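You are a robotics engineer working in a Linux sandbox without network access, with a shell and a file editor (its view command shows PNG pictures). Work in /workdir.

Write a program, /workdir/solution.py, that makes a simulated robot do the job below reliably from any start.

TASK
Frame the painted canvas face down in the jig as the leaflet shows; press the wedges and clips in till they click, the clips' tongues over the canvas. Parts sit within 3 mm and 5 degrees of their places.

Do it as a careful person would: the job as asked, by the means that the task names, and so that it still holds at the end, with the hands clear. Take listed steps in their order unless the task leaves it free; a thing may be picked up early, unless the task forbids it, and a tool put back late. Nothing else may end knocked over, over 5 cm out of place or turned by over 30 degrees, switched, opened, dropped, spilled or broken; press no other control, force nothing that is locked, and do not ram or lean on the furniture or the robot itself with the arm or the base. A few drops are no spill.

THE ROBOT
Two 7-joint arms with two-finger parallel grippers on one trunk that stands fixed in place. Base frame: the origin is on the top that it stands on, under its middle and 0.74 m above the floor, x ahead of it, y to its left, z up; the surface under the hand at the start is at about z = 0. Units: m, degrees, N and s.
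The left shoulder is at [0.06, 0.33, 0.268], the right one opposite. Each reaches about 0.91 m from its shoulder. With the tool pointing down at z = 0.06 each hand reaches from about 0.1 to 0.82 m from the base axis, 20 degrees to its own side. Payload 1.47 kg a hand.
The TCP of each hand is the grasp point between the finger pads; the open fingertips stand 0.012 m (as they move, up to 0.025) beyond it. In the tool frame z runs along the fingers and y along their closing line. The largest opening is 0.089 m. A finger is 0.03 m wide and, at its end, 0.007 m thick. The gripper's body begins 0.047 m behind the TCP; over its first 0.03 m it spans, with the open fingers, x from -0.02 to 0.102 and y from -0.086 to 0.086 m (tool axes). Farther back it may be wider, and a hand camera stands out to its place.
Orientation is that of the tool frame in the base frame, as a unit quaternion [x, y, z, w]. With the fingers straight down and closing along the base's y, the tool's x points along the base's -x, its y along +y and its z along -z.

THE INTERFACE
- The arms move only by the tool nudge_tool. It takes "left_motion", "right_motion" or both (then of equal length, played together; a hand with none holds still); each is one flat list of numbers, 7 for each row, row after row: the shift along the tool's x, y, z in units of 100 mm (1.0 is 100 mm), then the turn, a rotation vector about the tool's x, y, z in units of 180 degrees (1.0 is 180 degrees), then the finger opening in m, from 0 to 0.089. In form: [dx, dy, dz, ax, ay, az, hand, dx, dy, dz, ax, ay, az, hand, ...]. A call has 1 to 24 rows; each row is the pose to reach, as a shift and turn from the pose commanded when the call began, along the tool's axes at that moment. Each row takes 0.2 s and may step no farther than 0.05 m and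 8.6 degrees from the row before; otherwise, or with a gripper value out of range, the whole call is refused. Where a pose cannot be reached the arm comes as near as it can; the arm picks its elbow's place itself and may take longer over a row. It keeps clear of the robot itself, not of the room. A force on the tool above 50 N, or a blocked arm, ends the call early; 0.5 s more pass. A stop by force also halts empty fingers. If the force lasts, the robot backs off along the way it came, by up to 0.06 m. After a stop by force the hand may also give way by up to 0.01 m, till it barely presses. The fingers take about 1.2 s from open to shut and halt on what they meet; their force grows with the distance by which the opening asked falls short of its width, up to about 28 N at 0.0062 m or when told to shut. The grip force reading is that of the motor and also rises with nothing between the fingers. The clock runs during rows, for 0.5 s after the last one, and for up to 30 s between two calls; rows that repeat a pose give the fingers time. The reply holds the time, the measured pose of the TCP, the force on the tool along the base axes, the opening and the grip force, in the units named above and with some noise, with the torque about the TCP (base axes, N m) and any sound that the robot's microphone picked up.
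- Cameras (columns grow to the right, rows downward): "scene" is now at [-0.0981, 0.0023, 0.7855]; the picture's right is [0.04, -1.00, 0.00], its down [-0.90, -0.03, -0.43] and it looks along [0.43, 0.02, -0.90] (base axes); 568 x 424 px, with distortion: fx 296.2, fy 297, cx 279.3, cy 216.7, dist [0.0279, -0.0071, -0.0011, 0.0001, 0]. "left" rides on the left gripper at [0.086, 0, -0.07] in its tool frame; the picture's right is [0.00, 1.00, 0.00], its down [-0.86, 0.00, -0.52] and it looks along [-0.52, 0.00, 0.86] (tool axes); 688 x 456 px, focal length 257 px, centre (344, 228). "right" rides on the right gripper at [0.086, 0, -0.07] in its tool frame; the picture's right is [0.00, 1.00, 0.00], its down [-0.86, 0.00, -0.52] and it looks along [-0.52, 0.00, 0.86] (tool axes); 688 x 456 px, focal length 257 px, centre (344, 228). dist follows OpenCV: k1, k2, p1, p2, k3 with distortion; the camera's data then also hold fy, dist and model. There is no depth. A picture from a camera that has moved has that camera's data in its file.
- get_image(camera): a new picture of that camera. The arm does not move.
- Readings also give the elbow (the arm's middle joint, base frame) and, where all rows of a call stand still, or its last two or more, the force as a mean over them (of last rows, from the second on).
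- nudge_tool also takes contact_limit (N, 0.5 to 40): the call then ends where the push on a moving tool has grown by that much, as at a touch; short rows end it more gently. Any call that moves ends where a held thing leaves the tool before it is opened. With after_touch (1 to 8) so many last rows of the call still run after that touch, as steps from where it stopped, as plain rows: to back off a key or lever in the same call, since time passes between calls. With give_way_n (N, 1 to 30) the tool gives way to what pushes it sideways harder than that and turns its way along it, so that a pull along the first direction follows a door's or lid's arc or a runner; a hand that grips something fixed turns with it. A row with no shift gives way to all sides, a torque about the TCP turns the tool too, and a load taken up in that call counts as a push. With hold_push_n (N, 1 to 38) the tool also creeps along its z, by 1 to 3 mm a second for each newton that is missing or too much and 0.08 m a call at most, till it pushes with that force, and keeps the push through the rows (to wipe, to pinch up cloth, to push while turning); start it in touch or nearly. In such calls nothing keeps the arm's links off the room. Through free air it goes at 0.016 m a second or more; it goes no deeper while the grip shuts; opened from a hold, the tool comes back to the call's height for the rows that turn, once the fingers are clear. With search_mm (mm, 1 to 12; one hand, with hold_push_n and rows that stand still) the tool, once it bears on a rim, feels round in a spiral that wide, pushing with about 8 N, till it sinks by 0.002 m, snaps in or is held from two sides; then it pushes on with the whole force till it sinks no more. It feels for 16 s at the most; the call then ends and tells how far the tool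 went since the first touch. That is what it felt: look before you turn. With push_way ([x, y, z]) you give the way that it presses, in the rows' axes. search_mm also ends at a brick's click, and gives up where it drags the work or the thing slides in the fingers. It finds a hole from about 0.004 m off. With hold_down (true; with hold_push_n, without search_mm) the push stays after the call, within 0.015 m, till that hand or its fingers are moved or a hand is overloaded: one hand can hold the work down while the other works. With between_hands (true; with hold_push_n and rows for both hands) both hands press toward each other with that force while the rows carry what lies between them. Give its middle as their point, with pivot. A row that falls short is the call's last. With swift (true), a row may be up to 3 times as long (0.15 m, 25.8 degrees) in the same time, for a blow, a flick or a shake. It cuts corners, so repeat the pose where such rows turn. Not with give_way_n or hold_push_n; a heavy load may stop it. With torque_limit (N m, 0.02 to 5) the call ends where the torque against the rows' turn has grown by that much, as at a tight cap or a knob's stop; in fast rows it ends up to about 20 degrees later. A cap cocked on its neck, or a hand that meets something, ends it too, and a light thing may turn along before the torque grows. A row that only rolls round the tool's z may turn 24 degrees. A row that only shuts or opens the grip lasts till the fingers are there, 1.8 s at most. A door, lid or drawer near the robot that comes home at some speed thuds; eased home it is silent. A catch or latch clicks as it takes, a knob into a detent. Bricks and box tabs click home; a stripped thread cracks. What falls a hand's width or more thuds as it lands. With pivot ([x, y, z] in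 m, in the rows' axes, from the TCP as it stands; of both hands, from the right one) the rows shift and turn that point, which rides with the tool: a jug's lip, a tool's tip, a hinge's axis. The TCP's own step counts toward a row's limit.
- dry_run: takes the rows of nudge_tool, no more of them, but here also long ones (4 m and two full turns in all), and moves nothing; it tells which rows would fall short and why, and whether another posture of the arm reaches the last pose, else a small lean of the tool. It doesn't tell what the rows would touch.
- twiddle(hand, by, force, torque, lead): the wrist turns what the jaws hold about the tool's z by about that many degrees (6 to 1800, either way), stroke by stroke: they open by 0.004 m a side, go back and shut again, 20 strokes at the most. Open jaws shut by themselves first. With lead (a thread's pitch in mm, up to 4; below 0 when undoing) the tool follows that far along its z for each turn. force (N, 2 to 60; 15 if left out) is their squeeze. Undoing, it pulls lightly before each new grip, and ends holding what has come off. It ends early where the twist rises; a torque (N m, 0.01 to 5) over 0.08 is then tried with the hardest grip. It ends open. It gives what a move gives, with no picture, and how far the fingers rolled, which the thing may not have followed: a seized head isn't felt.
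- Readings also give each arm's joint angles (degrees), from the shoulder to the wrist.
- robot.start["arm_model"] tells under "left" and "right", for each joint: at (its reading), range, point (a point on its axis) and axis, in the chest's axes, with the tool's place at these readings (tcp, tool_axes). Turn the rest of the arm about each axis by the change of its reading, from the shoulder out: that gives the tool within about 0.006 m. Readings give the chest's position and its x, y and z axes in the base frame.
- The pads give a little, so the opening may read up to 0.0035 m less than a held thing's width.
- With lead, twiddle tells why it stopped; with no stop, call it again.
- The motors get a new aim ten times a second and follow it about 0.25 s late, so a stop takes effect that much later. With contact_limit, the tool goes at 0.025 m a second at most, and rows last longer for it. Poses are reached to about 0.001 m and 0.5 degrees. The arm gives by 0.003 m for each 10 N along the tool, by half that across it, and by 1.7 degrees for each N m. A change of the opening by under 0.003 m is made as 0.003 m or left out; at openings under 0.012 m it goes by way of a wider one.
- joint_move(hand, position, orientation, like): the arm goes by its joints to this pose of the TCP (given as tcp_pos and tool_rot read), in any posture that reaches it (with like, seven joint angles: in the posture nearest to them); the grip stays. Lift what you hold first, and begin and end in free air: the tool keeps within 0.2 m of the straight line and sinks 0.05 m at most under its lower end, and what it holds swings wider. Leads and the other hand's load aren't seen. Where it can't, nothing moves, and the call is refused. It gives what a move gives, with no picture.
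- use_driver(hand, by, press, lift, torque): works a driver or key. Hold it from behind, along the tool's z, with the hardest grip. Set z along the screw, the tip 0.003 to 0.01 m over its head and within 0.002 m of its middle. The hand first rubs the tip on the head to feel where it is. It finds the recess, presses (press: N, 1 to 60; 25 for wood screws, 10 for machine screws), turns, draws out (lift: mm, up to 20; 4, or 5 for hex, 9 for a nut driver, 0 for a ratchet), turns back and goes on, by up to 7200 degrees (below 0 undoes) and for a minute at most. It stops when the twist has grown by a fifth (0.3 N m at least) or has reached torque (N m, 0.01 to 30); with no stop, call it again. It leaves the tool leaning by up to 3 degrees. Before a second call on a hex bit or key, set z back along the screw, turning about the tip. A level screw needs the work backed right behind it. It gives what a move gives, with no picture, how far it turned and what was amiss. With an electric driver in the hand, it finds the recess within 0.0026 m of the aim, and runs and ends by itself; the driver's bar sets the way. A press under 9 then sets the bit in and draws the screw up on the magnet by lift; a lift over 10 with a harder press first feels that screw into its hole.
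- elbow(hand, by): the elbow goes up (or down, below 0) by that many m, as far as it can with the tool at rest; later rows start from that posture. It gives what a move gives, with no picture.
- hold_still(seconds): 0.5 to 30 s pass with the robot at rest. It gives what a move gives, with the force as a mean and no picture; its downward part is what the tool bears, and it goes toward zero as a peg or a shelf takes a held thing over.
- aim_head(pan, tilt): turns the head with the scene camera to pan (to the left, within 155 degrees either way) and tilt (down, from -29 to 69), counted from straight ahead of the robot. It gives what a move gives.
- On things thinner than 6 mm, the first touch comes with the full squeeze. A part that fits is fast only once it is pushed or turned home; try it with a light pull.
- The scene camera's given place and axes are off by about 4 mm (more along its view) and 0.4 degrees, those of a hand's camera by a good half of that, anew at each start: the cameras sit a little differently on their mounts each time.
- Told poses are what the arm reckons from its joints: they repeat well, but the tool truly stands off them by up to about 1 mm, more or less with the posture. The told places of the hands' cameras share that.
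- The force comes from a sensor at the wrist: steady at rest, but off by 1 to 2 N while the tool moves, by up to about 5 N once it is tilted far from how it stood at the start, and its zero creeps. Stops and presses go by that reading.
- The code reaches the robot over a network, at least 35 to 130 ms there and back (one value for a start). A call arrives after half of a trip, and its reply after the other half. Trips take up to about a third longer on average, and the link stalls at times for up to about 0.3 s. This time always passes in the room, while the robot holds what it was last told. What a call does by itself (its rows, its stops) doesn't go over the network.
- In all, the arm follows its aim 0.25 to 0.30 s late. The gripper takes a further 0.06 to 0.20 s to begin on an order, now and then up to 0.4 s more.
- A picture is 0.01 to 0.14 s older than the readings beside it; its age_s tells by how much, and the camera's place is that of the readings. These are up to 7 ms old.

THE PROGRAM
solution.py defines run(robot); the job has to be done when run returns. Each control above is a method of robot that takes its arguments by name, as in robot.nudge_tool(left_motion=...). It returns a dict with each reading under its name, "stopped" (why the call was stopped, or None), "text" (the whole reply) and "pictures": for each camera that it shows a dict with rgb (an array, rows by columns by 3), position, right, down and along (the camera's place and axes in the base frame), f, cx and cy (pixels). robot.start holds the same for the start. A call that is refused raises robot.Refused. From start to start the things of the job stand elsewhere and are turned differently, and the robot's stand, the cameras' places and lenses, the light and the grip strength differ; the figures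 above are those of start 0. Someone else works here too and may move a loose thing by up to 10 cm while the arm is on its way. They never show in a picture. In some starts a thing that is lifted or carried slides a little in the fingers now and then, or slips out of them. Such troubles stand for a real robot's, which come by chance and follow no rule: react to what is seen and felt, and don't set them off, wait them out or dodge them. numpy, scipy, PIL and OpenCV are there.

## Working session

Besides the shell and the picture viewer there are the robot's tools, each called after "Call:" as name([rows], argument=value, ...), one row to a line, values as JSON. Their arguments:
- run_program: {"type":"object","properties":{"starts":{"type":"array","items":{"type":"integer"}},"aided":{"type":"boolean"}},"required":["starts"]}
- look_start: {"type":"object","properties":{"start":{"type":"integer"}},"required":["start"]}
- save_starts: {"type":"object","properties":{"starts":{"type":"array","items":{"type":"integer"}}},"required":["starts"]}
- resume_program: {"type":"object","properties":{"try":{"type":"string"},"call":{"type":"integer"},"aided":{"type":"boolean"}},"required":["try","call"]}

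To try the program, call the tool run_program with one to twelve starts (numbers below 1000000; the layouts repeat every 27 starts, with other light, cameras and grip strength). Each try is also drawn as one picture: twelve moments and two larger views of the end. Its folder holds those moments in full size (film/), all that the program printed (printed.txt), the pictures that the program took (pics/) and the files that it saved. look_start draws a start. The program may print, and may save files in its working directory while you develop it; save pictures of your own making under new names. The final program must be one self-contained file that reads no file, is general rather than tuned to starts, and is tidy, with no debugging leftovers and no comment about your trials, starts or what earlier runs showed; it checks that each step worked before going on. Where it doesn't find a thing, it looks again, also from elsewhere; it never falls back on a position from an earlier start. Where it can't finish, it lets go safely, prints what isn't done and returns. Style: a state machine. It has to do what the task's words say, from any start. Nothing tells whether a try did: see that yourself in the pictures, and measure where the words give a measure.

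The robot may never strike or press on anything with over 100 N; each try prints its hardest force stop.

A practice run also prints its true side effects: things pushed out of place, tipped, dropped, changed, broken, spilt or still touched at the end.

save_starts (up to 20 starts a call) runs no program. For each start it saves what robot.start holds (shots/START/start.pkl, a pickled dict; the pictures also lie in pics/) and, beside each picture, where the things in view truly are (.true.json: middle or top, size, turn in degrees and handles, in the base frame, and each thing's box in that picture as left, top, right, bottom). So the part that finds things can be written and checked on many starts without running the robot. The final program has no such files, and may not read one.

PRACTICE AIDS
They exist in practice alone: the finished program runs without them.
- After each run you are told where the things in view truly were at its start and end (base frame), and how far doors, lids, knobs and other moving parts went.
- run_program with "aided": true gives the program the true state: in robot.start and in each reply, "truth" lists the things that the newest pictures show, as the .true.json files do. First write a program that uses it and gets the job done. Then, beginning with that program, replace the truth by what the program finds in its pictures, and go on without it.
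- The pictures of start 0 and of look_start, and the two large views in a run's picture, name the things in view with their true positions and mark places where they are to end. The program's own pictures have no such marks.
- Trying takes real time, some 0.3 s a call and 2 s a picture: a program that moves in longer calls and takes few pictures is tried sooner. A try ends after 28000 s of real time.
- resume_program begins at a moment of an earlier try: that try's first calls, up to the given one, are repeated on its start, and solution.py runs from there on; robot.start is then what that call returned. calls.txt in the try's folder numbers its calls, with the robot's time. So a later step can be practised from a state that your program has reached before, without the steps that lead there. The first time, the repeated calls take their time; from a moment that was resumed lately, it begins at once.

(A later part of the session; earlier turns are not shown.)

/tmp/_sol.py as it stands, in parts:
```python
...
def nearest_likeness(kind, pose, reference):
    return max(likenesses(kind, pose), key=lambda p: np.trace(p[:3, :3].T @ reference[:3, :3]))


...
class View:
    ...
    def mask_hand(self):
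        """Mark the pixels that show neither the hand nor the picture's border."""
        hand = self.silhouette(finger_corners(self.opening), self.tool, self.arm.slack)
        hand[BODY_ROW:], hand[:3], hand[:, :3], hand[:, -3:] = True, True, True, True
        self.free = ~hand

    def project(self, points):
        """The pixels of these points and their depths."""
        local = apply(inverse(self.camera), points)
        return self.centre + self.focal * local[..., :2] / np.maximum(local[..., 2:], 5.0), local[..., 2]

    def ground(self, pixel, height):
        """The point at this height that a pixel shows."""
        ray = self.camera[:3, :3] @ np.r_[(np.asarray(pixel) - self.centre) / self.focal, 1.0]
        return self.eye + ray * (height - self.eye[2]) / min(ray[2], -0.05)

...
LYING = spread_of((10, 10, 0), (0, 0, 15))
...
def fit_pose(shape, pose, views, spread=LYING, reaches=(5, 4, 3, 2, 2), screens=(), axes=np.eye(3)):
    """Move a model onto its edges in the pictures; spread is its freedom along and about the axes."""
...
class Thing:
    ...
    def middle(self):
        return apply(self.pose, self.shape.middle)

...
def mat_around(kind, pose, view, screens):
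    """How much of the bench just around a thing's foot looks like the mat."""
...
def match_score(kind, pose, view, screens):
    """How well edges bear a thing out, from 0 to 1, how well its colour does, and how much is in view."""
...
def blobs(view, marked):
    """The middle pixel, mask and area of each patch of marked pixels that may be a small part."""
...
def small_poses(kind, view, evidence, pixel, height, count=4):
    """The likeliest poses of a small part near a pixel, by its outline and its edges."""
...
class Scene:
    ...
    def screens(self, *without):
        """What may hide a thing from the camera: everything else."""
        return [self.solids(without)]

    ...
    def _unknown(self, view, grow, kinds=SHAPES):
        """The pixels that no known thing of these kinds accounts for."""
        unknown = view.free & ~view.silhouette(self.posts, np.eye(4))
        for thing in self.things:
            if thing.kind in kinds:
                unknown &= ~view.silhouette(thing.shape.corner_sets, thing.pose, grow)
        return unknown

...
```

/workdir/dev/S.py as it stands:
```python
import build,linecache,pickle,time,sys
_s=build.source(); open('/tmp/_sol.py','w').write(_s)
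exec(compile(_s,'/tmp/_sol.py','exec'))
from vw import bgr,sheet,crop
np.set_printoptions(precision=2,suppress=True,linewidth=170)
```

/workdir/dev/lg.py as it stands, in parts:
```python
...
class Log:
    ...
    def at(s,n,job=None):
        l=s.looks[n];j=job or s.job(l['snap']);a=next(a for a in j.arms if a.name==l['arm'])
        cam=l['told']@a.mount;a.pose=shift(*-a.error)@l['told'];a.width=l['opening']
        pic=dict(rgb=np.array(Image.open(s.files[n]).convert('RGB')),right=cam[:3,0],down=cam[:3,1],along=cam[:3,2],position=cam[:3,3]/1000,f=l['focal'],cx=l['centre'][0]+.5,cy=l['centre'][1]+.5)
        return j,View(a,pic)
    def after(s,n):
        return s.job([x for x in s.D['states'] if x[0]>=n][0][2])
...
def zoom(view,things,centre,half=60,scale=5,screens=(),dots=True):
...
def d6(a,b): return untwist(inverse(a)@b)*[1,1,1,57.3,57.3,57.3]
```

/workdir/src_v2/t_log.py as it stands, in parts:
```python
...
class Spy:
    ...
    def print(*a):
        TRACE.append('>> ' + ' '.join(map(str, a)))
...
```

```bash
cd /workdir/dev; ./ts.sh '024*'; cat tr.py; cat bench.py
```

```text
024_start1  |47 mo(410,186)>mo2 l c0.1 |65 mo(346,-354)>mo1 r c0.3 |84 mo(212,87)>mo0 l c0.3 |103 mo(276,-286)>mo3 l c0.8 |121 we(379,133)>we1 l12 c0.9 t1 |149 we(386,60)>we3 l12 c0.9 |171 we(515,249)>we0 l12 c1.0 |193 we(193,261)>we2 l22 c9.1 S13 !right arm refused a move: it found no way the S1 |227 we(192,262)>we2 l22 c9.2 !wedge is not in the fingers S1
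024_start11  |47 mo(290,60)>mo2 r c0.0 |50 mo(234,87)>mo2 r c0.0 |53 mo(223,92)>mo2 r c0.0 |70 mo(408,133)>mo0 l c0.1 |89 mo(302,-289)>mo3 l c0.2 |106 mo(331,-371)>mo1 r c0.4 |125 we(594,215)>we1 l12 c0.9 |129 we(363,199)>we1 r12 c0.9 |152 we(595,218)>we0 l12 c1.0 |176 we(373,252)>we2 l12 c1.0 |197 we(106,43)>we3 l12 c2.8 |200 we(105,42)>we3 l22 c6.1 S16 !right arm refused a move: it found no way the S6
024_start13  |46 mo(304,-95)>mo0 l c0.0 |66 mo(313,277)>mo2 r c0.1 |86 mo(449,-176)>mo3 r c0.1 |105 mo(288,368)>mo1 l c1.8 |124 we(486,407)>we0 l12 c1.0 |147 we(449,594)>we1 l12 c1.0 t1 t2 t3 |183 we(313,572)>we3 l12 c1.1 t1 |212 we(103,452)>we2 l22 c11.5 !fingers met something above the wedge |220 we(101,452)>mat l12 c9.8 |236 we(120,-40)>we2 r12 c1.0 |260 ca(279,-343)>ca0 l c0.2 |279 cl(327,456)>bl0 l36 c4.3 |297 cl(263,520)>cl1 l16 c0.3 t1 |327 cl(260,429)>bl0 l36 c4.4 |345 cl(263,520)>cl0 l16 c0.4 !clip is not in the fingers |357 cl(403,453)>bl0 l36 c4.7 |375 cl(264,521)>cl0 l16 c0.4 t1 t2 t3 |412 cl(329,469)>mat l16 c7.5 PUT? |427 cl(75,516)>mat l36 c11.3 |444 cl(302,-100)>bl0 l16 c4.1 |462 cl(274,531)>cl2 l16 c0.6 |485 cl(400,-100)>bl0 l36 c4.6 S1 |490 cl(400,-100)>bl0 l36 c4.6 S1 |495 cl(400,-100)>bl0 l36 c4.6 S1 |500 cl(399,-100)>bl0 l36 c4.6 S1 |505 cl(400,-100)>bl0 l36 c4.6 S1 |510 cl(400,-100)>bl0 l36 c4.6 S1 |515 cl(400,-100)>bl0 l36 c4.6 S1 |520 cl(399,-100)>bl0 l36 c4.6 S1 |525 cl(400,-100)>bl0 l36 c4.6 S1 |530 cl(400,-100)>bl0 l36 c4.6 S1 |535 cl(400,-100)>bl0 l36 c4.6 S1 |540 cl(400,-100)>bl0 l36 c4.6 S1 |545 cl(400,-100)>bl0 l36 c4.6 S1 |550 cl(400,-100)>bl0 l36 c4.6 S1 |555 cl(400,-99)>bl0 l36 c4.6 S1 |560 cl(400,-100)>bl0 l36 c4.6 S1 |565 cl(400,-100)>bl0 l36 c4.6 S1 |570 cl(399,-100)>bl0 l36 c4.6 S1 |575 cl(400,-100)>bl0 l36 c4.6 S1 |580 cl(400,-100)>bl0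 l36 c4.6 S1 |585 cl(398,-100)>bl0 l36 c4.6 |603 cl(268,521)>cl3 l16 c0.6 
024_start15  !>> Not done: 4 of 4 moulding, 4 of 4 wedge, 1 
024_start16  |46 mo(205,41)>mo0 l c0.0 !fingers met something above the moulding |56 mo(307,-55)>mo0 l c0.1 |73 mo(311,369)>mo1 l c1.1 |90 mo(252,440)>mo3 l c1.9 |107 mo(259,5)>mo2 r c0.4 |126 we(311,498)>we1 l12 c1.0 |149 we(452,727)>we0 l12 c1.0 |171 we(588,643)>we3 l12 c1.4 |194 we(254,516)>we2 l22 c6.0 |215 ca(337,-201)>ca0 r c0.1 t1 |235 cl(404,496)>bl0 l36 c4.0 |255 cl(265,616)>cl1 l16 c0.2 |278 cl(375,695)>bl0 l36 c4.0 |296 cl(275,630)>cl0 l16 c0.3 f-2.0 t1 t2 t3 |332 cl(106,503)>bl0 l36 c8.3 |351 cl(274,627)>cl2 l16 c1.1 |374 cl(420,436)>mat l36 c9.3 |389 cl(440,-0)>bl0 l36 c5.2 |407 cl(266,622)>cl3 l16 c1.3 
024_start4  |47 mo(356,98)>mo2 l c0.0 |65 mo(206,181)>mo1 r c0.1 t1 |91 mo(343,-358)>mo0 r c0.4 |108 mo(268,-292)>mo3 l c0.7 |128 we(468,-32)>we3 l12 c0.9 |150 we(412,449)>we1 l12 c1.0 t1 |179 we(126,262)>we2 l22 c10.0 !left arm refused a move: it found no way ther |187 we(85,36)>mat r12 c7.7 S1 |194 we(85,36)>mat r12 c7.8 |208 we(299,80)>we2 l12 c0.9 S1 |236 we(125,261)>we0 l22 c10.5 !left arm refused a move: it found no way ther S1
024_start5  |47 mo(327,68)>mo2 r c0.0 |64 mo(327,-285)>mo0 l c0.1 |84 mo(325,147)>mo1 r c0.1 t1 |110 mo(291,-351)>mo3 r c2.1 |127 we(229,199)>we1 r12 c0.9 |148 we(167,184)>we0 l22 c4.9 !left arm refused a move: it found no way ther |158 we(96,11)>we3 l22 c5.6 |179 we(206,379)>we0 l22 c6.7 |202 we(166,184)>we2 r22 c4.3 |223 ca(232,-544)>ca0 r c0.2 |239 cl(469,6)>bl0 r36 c4.9 |242 cl(471,186)>bl0 l36 c5.5 |262 cl(281,325)>cl3 l16 c1.5 |284 cl(486,363)>bl0 l36 c5.7 |302 cl(269,329)>cl1 r16 c1.0 |326 cl(206,292)>mat l36 c12.1 |345 cl(300,100)>bl1 r36 c4.2 |364 cl(334,319)>cl2 l16 c0.5 S10 |408 cl(467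,6)>bl0 r36 c4.8 S1 |413 cl(469,6)>bl0 r36 c4.8 S1 |418 cl(468,7)>bl0 r36 c4.8 S1 |423 cl(467,7)>bl0 r36 c4.8 S1 |428 cl(468,6)>bl0 r36 c4.8 S1 |433 cl(469,7)>bl0 r36 c4.8 S1 |438 cl(468,6)>bl0 r36 c4.8 S1 |443 cl(468,6)>bl0 r36 c4.8 S1 |448 cl(467,5)>bl0 r36 c4.8 S1 |453 cl(457,6)>mat r36 c8.7 |457 cl(468,6)>bl0 r36 c4.8 S1 |462 cl(467,6)>bl0 r36 c4.8 S1 |467 cl(469,7)>bl0 r36 c4.8 S1 |472 cl(468,6)>bl0 r36 c4.8 S2 |479 cl(468,6)>bl0 r36 c4.8 S1 |484 cl(469,5)>bl0 r36 c4.8 S1 |489 cl(467,5)>bl0 r36 c4.8 S1
024_start9  |47 mo(315,86)>mo2 l c0.0 |66 mo(334,-277)>mo0 l c0.1 t1 |89 mo(297,190)>mo1 r c0.1 t1 t2 |120 mo(475,-370)>mo3 r c0.4 |139 we(285,260)>we1 r12 c1.0 |160 we(436,31)>we2 r22 c3.2 |163 we(218,274)>we3 l22 c7.5 !left arm refused a move: it found no way ther |173 we(216,273)>we2 l22 c8.9 |195 we(66,-63)>mat r12 c8.0 |212 we(300,80)>we3 l12 c1.0 S1 |238 we(437,31)>we0 r22 c3.3 |263 ca(303,-530)>ca0 r c0.2 t1 |282 cl(461,232)>bl0 r36 c4.9 |285 cl(288,403)>bl0 l36 c5.4 |306 cl(266,328)>cl1 r16 c1.0 |330 cl(90,67)>mat r36 c10.9 |344 cl(301,100)>bl1 r36 c4.2 |361 cl(333,320)>cl2 l16 c0.5 |385 cl(463,235)>bl0 r36 c4.9 S1 |393 cl(462,233)>bl0 r36 c4.9 S1 |398 cl(462,233)>bl0 r36 c4.9 S1 |403 cl(461,233)>bl0 r36 c4.9 S1 |408 cl(462,232)>bl0 r36 c4.9 |426 cl(277,323)>cl3 l16 c1.5 S13 !right arm refused a move: it found no way the S6
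from S import *
import json,os,glob
class Rb:
    class Refused(Exception): pass
def truth_pose(t):
    n=t['name'];c=np.array(t['centre'])*1000;y=t['yaw']
    B=shift(c[0],c[1],t['foot_top_z'][0]*1000)@turn(Z,y)
    if n=='frame molding': return 'moulding',B@shift(0,-18.5,0)
    if n=='corner wedge': return 'wedge',B@turn(Z,45)
    if n=='painted canvas': return 'canvas',B
    if n=='felt pad': return 'pad',B
    if n=='clip block': return 'block',B@turn(Z,90)
    if n=='framing leaflet': return 'leaflet',B@turn(Z,90)@shift(-95,0,0)
    if n=='canvas clip': return 'clip',B
    return n,B
def start_views(k):
    rb=Rb(); rb.start=pickle.load(open('/workdir/shots/%d/start.pkl'%k,'rb'))
    out=[]
    for n in ('left','right'):
        a=Arm(rb,n); out.append(View(a,rb.start['pictures'][n]))
    T={}
    for f in glob.glob('/workdir/shots/%d/pics/*.true.json'%k):
        for t in json.load(open(f))['things']: T[(t['name'],tuple(t['centre']))]=t
    return out,list(T.values())
def draw(view,things,scale=1.0,screens=()):
    im=cv2.resize(bgr(dict(rgb=view.rgb)),None,fx=scale,fy=scale,interpolation=cv2.INTER_CUBIC)
    for t in things:
        e=match_edges(view,t.shape,t.pose,2,screens)
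        if not len(e.points): continue
        uv=(view.project(e.points)[0]+.5)*scale
        for u,v in uv.astype(int): im[min(v,im.shape[0]-1),min(u,im.shape[1]-1)]=(255,255,0)
        cv2.putText(im,'%s %.2f'%(t.kind[:2],t.score),tuple(uv.min(0).astype(int)),0,0.4,(0,255,255))
    return im
def compare(scene,T):
    out=[];used=set()
    for t in T:
        k,P=truth_pose(t)
        if k not in SHAPES or k=='pad': continue
        c=np.array(t['centre'])*1000 if k!='leaflet' else apply(P,SHAPES[k].middle)
        cand=sorted(scene.of_kind(k),key=lambda x:np.linalg.norm((x.middle-c)[:2]))
        if not cand or np.linalg.norm((cand[0].middle-c)[:2])>20: out.append('MISS %s%s'%(k[:4],c[:2].round()));continue
        x=cand[0];used.add(x);d=np.linalg.norm((x.middle-c)[:2])
        ang=apart(nearest_likeness(k,x.pose,P),P)[1] if k!='clip' else 0
        out.append('%s %.0f/%.0f/%.2f'%(k[:2],d,ang,x.score)+(' up%s'%x.pose[2,:3].round() if k=='clip' and abs(x.pose[2,1])<.9 or k=='wedge' and x.pose[2,2]<.9 else ''))
    for x in scene.things:
        if x not in used and x.kind!='pad': out.append(('' if x.kind=='jig' else 'EXTRA ')+'%s%s %.2f'%(x.kind[:4],x.middle[:2].round(),x.score))
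    return ', '.join(out)
def log_views(path):
    D=pickle.load(open(path,'rb'));rb=Rb();rb.start=D['start']
    arms={n:Arm(rb,n) for n in ('left','right')};vs=[];T={}
    for l in D['log']:
        a=arms[l['hand']];a.note(l['reply']);vs.append(View(a,l['pic']))
        for t in l.get('truth') or []: T[(t['name'],tuple(t['centre']))]=t
    return list(arms.values()),vs,list(T.values()),D
from lg import *
import multiprocessing as mp
np.set_printoptions(precision=1,suppress=True,linewidth=190)
def one(r):
    L=Log(r);out=[];T0={}
    for i,n in enumerate(L.looks):
        if n<45 and L.looks[n]['state']!='survey' or i%STEP or L.looks[n]['state'] in('sight','grasp'): continue
        k=L.after(max(n,47));j,v=L.at(n,k);sc=k.scene
        if not sc.one('jig'): continue
        v.mask_hand()
        sc.things=[t for t in sc.things if t.kind not in SMALL or t.seat]
        if any(t.seat==IN_HAND for t in sc.things): continue
        known=len(sc.things);t0=time.time()
        while sc._find_small(v): pass
        dt=time.time()-t0;new=sc.things[known:];sc.things=sc.things[:known]
        for t in L.truth(n) or []:
            if t['name'] not in('corner wedge','canvas clip') or t['centre'][2]>.0125: continue
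            kind=t['name'].split()[1];c=np.array(t['centre'])*1000
            near=[x for x in new if np.linalg.norm((x.middle-c)[:2])<14];d=np.linalg.norm(c-v.eye)
            for x in near: new.remove(x)
            vis=v.shows(c+box((-15,15),(-15,15),(0,)),sc.screens()).all() and d<520
            if near:
                x=near[0];ok=x.kind==kind and (abs(x.pose[2,1])>.9 if kind=='clip' else x.pose[2,2]>.9 and apart(nearest_likeness(kind,x.pose,truth_pose(t)[1]),truth_pose(t)[1])[1]<15)
                out.append((r,n,kind,'ok' if ok else 'wrong',c,d,x.score,(x.kind,x.pose),dt))
            elif vis: out.append((r,n,kind,'miss',c,d,0,None,dt))
        for x in new: out.append((r,n,x.kind,'extra',x.middle,np.linalg.norm(x.middle-v.eye),x.score,(x.kind,x.pose),dt))
    return out
STEP=int(sys.argv[1])
if __name__=='__main__':
    R=sum(mp.Pool(2).map(one,[os.path.basename(d) for p in sys.argv[2:] for d in sorted(glob.glob('/workdir/runs/'+p))],1),[])
    pickle.dump(R,open('bench.pkl','wb'))
    for kind in SMALL:
        for lo,hi in((0,200),(200,350),(350,700)):
            S=[x for x in R if x[2]==kind and lo<x[5]<=hi]
            print(kind,lo,{w:sum(x[3]==w for x in S) for w in('ok','wrong','miss','extra')},'ok scores',np.percentile([100*x[6] for x in S if x[3]=='ok'] or [0],(5,25,50)),'extra',np.sort([100*x[6] for x in S if x[3]=='extra'])[::-1][:8])
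    print('time',np.mean([x[-1] for x in R]))
```

View /workdir/start0/pics/000_scene.png

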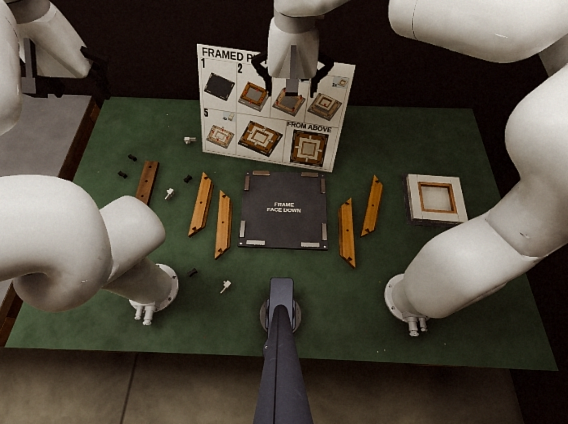

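```bash
cd /workdir/dev; python3 - <<'P'
import pickle,numpy as np
np.set_printoptions(precision=2,suppress=True,linewidth=190)
R=pickle.load(open('bench.pkl','rb'))
for x in R:
    if x[3] in('wrong','extra') and x[5]<350:
        print(x[0],x[1],x[2],x[3],x[4].round(),round(x[5]),round(x[6],2),x[7][0],x[7][1][2,:3])
P
```

```text
024_start13 236 wedge extra [197. -29.   8.] 107 0.46 wedge [ 0. -0.  1.]
024_start13 357 clip extra [329. 469.  18.] 170 0.8 clip [1. 0. 0.]
024_start13 415 clip extra [329. 470.  18.] 156 0.87 clip [ 1. -0. -0.]
024_start13 427 clip extra [ 302. -100.   18.] 160 0.69 clip [ 1. -0. -0.]
024_start13 447 clip extra [ 302. -101.   18.] 156 0.68 clip [ 1.  0. -0.]
024_start13 493 clip wrong [ 401. -100.    8.] 164 0.68 clip [ 0.  0. -1.]
024_start13 518 clip wrong [ 401. -100.    8.] 164 0.7 clip [ 0.  0. -1.]
024_start13 523 clip wrong [ 401. -100.    8.] 164 0.69 clip [ 0.  0. -1.]
024_start13 533 clip wrong [ 401. -100.    8.] 164 0.74 clip [ 0.  0. -1.]
024_start13 538 clip wrong [ 401. -100.    8.] 163 0.74 clip [ 0.  0. -1.]
024_start13 548 clip wrong [ 401. -100.    8.] 163 0.73 clip [ 0.  0. -1.]
024_start13 563 clip wrong [ 401. -100.    8.] 164 0.71 clip [ 0.  0. -1.]
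024_start13 568 clip wrong [ 401. -100.    8.] 163 0.7 clip [ 0.  0. -1.]
024_start13 573 clip wrong [ 401. -100.    8.] 164 0.7 clip [ 0.  0. -1.]
024_start13 583 clip wrong [ 401. -100.    8.] 164 0.72 clip [-0.  0. -1.]
024_start16 197 clip wrong [374. 695.   8.] 279 0.57 clip [ 1. -0. -0.]
024_start16 259 clip wrong [374. 695.   8.] 161 0.49 clip [ 1.  0. -0.]
024_start4 128 clip wrong [163.  73.   8.] 305 0.48 clip [-0. -0. -1.]
024_start4 187 clip extra [182.  79.   8.] 153 0.67 clip [-0.  1.  0.]
024_start5 205 wedge wrong [166. 184.   8.] 156 0.45 wedge [ 0.  1. -0.]
024_start9 89 wedge wrong [437.  30.   8.] 342 0.61 wedge [ 0.  1. -0.]
024_start9 176 clip wrong [289. 403.   8.] 268 0.5 clip [-0.5   0.    0.87]
024_start9 212 clip wrong [90. 67.  8.] 343 0.63 clip [-0.5  -0.    0.87]
024_start9 244 wedge wrong [437.  30.   8.] 183 0.5 wedge [ 1. -0. -0.]
```

```bash
cd /workdir/dev; cat > t30.py <<'P'
from lg import *
np.set_printoptions(precision=2,suppress=True,linewidth=190)
R=pickle.load(open('bench.pkl','rb'))
ims=[]
for x in R:
    if (x[0],x[1]) in [('024_start16',259),('024_start5',205),('024_start9',244),('024_start13',236),('024_start4',187),('024_start9',176)] and x[3]!='ok':
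        L=Log(x[0]);j,v=L.at(x[1],L.after(x[1]));v.mask_hand()
        t=Thing(*x[7]);half=int(35*v.focal/x[5])+8
        a=zoom(v,[t],t.middle,half,130/half,dots=False);b=zoom(v,[t],t.middle,half,130/half)
        ims.append(np.vstack([cv2.resize(a,(260,260)),cv2.resize(b,(260,260))]));print(x[:4])
cv2.imwrite('/workdir/pics/m1.png',np.hstack(ims))
P
python3 t30.py
```

```text
('024_start13', 236, 'wedge', 'extra')
('024_start16', 259, 'clip', 'wrong')
('024_start4', 187, 'clip', 'extra')
('024_start5', 205, 'wedge', 'wrong')
('024_start9', 176, 'clip', 'wrong')
('024_start9', 244, 'wedge', 'wrong')
```

View /workdir/pics/m1.png

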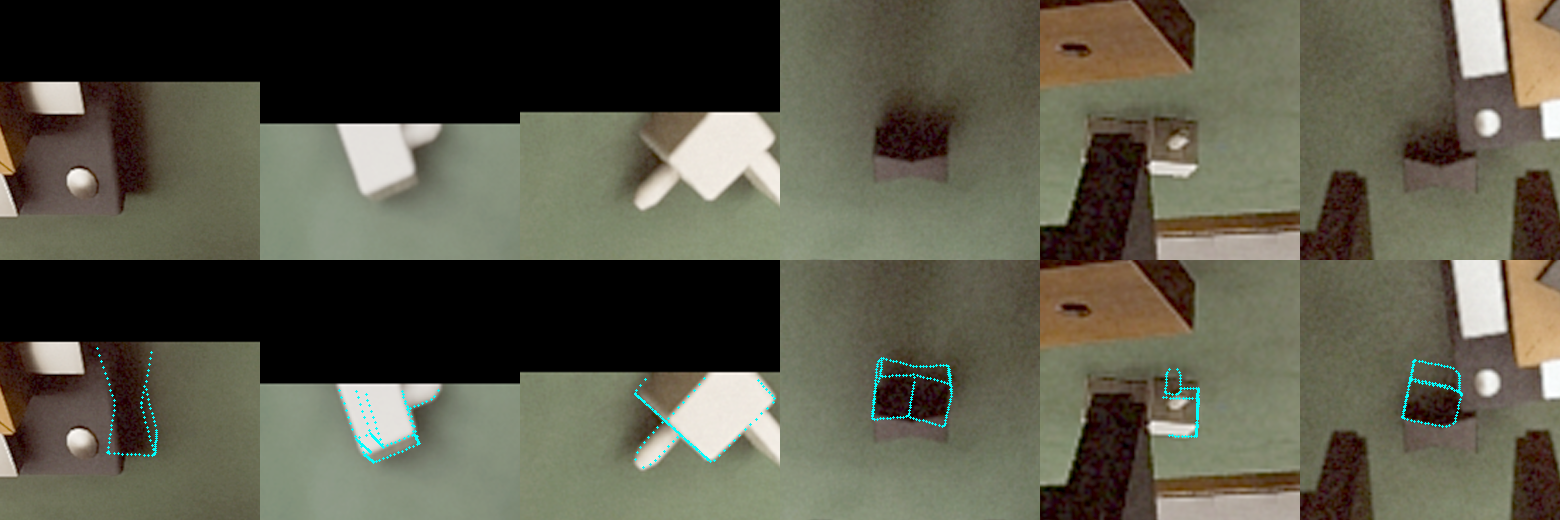

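```bash
cd /workdir/dev; cat > t31.py <<'P'
from lg import *
import S
np.set_printoptions(precision=2,suppress=True,linewidth=190)
ims=[]
for r,n,c in [('024_start5',205,(166,184)),('024_start9',244,(437,30))]:
    L=Log(r);j,v=L.at(n,L.after(n));v.mask_hand();sc=j.scene
    th=min(sc.things,key=lambda t:np.linalg.norm(t.middle[:2]-c));sc.things.remove(th)
    scr=sc.screens()
    P=fit_pose(th.shape,th.pose,[v],LYING,(3,3,2,2),scr)
    print('true',match_score('wedge',P,v,scr),mat_around('wedge',P,v,scr),d6(th.pose,P))
    ev=((1-2*v.mat)*sc._unknown(v,2)).astype(np.float32)
    for pixel,blob,area in blobs(v,ev>0):
        if np.linalg.norm(v.ground(pixel,8)[:2]-c)<25:
            print('blob',area,v.colours['lighter'][blob].mean())
            for p in small_poses('wedge',v,ev,pixel,0.,12):
                q=fit_pose(th.shape,p,[v],LYING,(3,3,2,2),scr)
                print(p[2,:3],d6(nearest_likeness('wedge',P,p),p)[[0,1,5]],np.array(match_score('wedge',q,v,scr)))
    u,w=v.project(th.middle)[0].astype(int)
    ims.append(cv2.resize(((ev[w-50:w+50,u-50:u+50]+1)*127).astype(np.uint8),(300,300),interpolation=0))
    ims.append(cv2.resize((v.colours['mat'][w-50:w+50,u-50:u+50]*255).astype(np.uint8),(300,300),interpolation=0))
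cv2.imwrite('/workdir/pics/m1.png',np.hstack(ims))
P
python3 t31.py
```

```text
true (np.float64(0.5994183684107612), 1.0, np.float64(1.0)) 0.77355903 [ 0.    0.   -0.   -0.    0.   -0.04]
blob 584.9884262430045 0.0006359428614752209
[0. 0. 1.] [ 0.5   8.22 -7.14] [0.42 1.   1.  ]
[ 0.  0. -1.] [-0.5  -7.35 -0.  ] [0.4 1.  1. ]
[0. 1. 0.] [ 0.44  1.84 -5.61] [0.44 1.   1.  ]
[0. 1. 0.] [ 1.43 14.8  -5.61] [0.45 1.   1.  ]
[ 0.  0. -1.] [-0.48 -3.83  0.  ] [0.3 1.  1. ]
[1. 0. 0.] [-4.76 17.45 68.44] [0.39 1.   1.  ]
[0. 0. 1.] [-0.49 -4.72 28.86] [0.28 1.   1.  ]
[ 0.  0. -1.] [-0.48 -2.93 -0.  ] [0.39 1.   1.  ]
[1. 0. 0.] [  9.57 -15.01  -5.61] [0.36 1.   1.  ]
[0. 1. 0.] [-4.21  2.44 59.51] [0.33 1.   1.  ]
[0. 1. 0.] [-3.46 -1.55 68.44] [0.37 1.   1.  ]
true (np.float64(0.5427904823800282), np.float64(0.9217222537090003), np.float64(0.9711538461538461)) 0.8888889 [ 0.01  0.    0.   -0.   -0.    0.01]
blob 319.4016632774742 0.007288128461519248
[1. 0. 0.] [  5.02   9.6  -13.16] [0.5 1.  1. ]
[1. 0. 0.] [ 8.58 -7.08 15.09] [0.39 1.   1.  ]
[1. 0. 0.] [ 5.59 12.02 15.09] [0.45 1.   1.  ]
[0. 0. 1.] [ 0.11 -8.06 -4.77] [0.45 1.   0.88]
[1. 0. 0.] [  0.09   4.98 -68.38] [0.39 1.   1.  ]
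[1. 0. 0.] [  9.35 -13.19 -13.16] [0.41 1.   0.99]
[1. 0. 0.] [  0.22 -20.71 -68.38] [0.34 1.   1.  ]
[ 0.  0. -1.] [-0.13  6.57 -0.  ] [0.46 1.   0.91]
[0. 1. 0.] [-6.84 -8.84 52.24] [0.5  1.   0.95]
[0. 1. 0.] [-8.66 -2.41 15.09] [0.44 1.   0.65]
[0. 1. 0.] [-1.76 15.5   5.68] [0.41 1.   0.98]
[0. 1. 0.] [-6.99 14.65 52.24] [0.5 1.  0.8]
```

View /workdir/pics/m1.png

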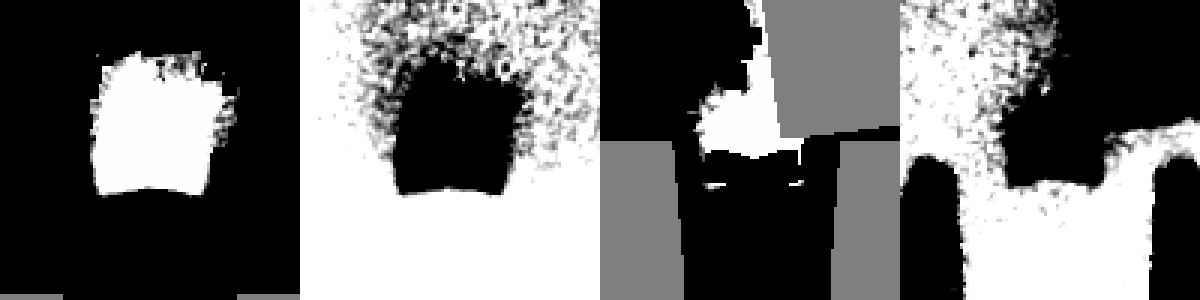

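```bash
cd /workdir/runs; awk '/== approach @345/,/== approach @357/' 024_start13/trace.txt | cut -c1-260; grep -h '>> held' 024*/trace.txt | sed 's/\[[^]]*\]//g' | awk '{a[$3]=a[$3]" "$4} END{for(k in a) print k, a[k]}'; grep -h -A3 '>> touch' 024_start{13,16}/trace.txt | grep '>>' | cut -c4-60 | paste - - | head -20; grep -h '>> sits' 024*/trace.txt | sed 's/\[[^]]*\]//g' | awk '{a[$3]=a[$3]" "$4"/"$5"/"$6} END{for(k in a) print k, a[k]}'
```

```text
== approach @345 cpu48 clip [263. 520.  16.]->('clip', 0) left w16 cost0.4
346 t607 nudge l  p[263.6 541.2  84.7] F[-0.3  0.2  0.4] w24.8  
347 t610 joint l  p[254.4 527.   86.2] F[0.4 0.6 0.5] w24.8  
348 t615 joint l  p[274.1 520.   88.3] F[ 0.5 -0.1  0.4] w24.8  
349 look left
== grasp @349 cpu48
350 t616 nudge l  p[273.8 519.4  73.8] F[0.2 0.1 0.4] w24.8  
351 t619 nudge l cont=3.0 p[273.3 520.4  40. ] F[0.6 0.3 0.6] w24.8  
352 t621 nudge l  p[274.1 520.3  39.9] F[ 0.4 -0.1  0.5] w15.9  
== carry @352 cpu48
353 t622 nudge l  p[273.7 520.2  70.4] F[ 0.2  0.2 -0.5] w15.9  
354 t624 joint l  p[371.2 408.   81.9] F[ 1.7 -1.1  1. ] w0.0 stopped (left hand): the held thing left the tool; the commanded pose is now the measured one 
>> Trouble: the clip is not in the fingers
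== recover @354 cpu48
355 t625 nudge l  p[368.3 413.1  82.3] F[ 0.  -0.8  0.3] w24.8  
356 t626 nudge l  p[368.5 413.4 109.3] F[-0.2 -0.4 -0.2] w24.8  
357 look left
== choose @357 cpu49
== approach @357 cpu50 clip [403. 453.   8.]->('block', 0) left w36 cost4.7
clip  0.65 0.85 0.85 0.68 0.69 0.56 0.77 0.82 0.73 0.73 0.76 0.72 0.65 0.72 0.73 0.6 0.6 0.65 0.57 0.81 0.72 0.61 0.74 0.81 0.78 0.86 0.58 0.78 0.72 0.79 0.81 0.81 0.74 0.69 0.6 0.71 0.71
wedge  0.8 0.8 0.67 0.8 0.77 0.82 0.75 0.43 0.71 0.77 0.7 0.67 0.56 0.73 0.74 0.73 0.73 0.62 0.47 0.69 0.66 0.62 0.59 0.78 0.62 0.62 0.58 0.47 0.71 0.58 0.77 0.84 0.57
canvas  0.72 0.73 0.75 0.75 0.76 0.73
moulding  0.77 0.77 0.82 0.82 0.78 0.82 0.8 0.76 0.63 0.72 0.76 0.63 0.59 0.6 0.57 0.59 0.67 0.72 0.73 0.79 0.77 0.62 0.84 0.57 0.59 0.58 0.81 0.84 0.83 0.73 0.74 0.75
touch 1.9	24.0 0.2 [-6.8  7.4 25.4] 1
touch 1.0	24.0 -0.8 [-8.3  4.4 24.1] 1
touch 1.7	24.0 0.4 [-4.3  5.9 24. ] 1
touch 2.3	24.0 0.7 [ -3.6 -12.1  24.9] 1
touch 1.6	24.0 -0.0 [-8.9  5.1 24. ] 1
touch 1.8	24.0 0.3 [-6.4  7.  23.7] 1
touch 2.0	24.0 0.5 [-9.3  5.1 25.7] 1
touch 2.0	24.0 0.3 [-6.5  7.1 24.4] 1
touch 1.1	24.0 -0.4 [-10.5   2.6  25.8] 1
touch 1.6	24.0 0.3 [-8.8  4.6 23.8] 1
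touch 2.2	24.0 0.3 [-6.2  9.  23.8] 1
touch 2.0	24.0 0.2 [-6.7  4.6 24.1] 1
touch 1.7	24.0 0.1 [-11.6   5.1  25.6] 1
touch 2.4	24.0 0.8 [-8.9  8.  24.7] 1
touch 2.1	24.0 0.5 [-11.4  -0.4  24.2] 1
touch 1.3	24.0 -0.2 [-3.  -9.6 24.4] 1
clip  1.1/0.5/1.0 1.3/0.84/1.0 0.4/0.92/1.0 0.5/0.83/1.0 1.5/0.46/1.0 1.3/0.86/1.0 1.9/0.73/1.0 1.2/0.65/1.0 0.9/0.91/1.0 1.0/0.83/1.0 0.8/0.77/1.0 1.3/0.85/1.0 0.9/0.88/1.0 0.6/0.31/1.0
canvas  1.2/0.75/0.87 1.9/0.52/0.92 1.4/0.46/0.92 0.6/0.59/0.92
moulding  0.2/0.75/1.0 0.8/0.65/1.0 0.2/0.72/1.0 0.2/0.73/1.0 0.5/0.73/1.0 0.1/0.74/1.0 0.5/0.57/1.0 0.6/0.68/1.0 0.4/0.77/1.0 0.4/0.78/1.0 0.8/0.56/1.0 0.7/0.75/0.99 0.3/0.75/1.0 0.4/0.73/1.0 0.5/0.71/0.99 0.8/0.71/1.0 0.3/0.71/1.0 1.0/0.7/1.0 0.8/0.62/1.0 0.3/0.73/1.0 0.3/0.75/1.0 0.3/0.75/1.0 0.7/0.56/1.0 1.3/0.53/1.0 0.3/0.74/1.0 0.1/0.75/1.0 0.8/0.55/1.0 0.2/0.69/1.0
```

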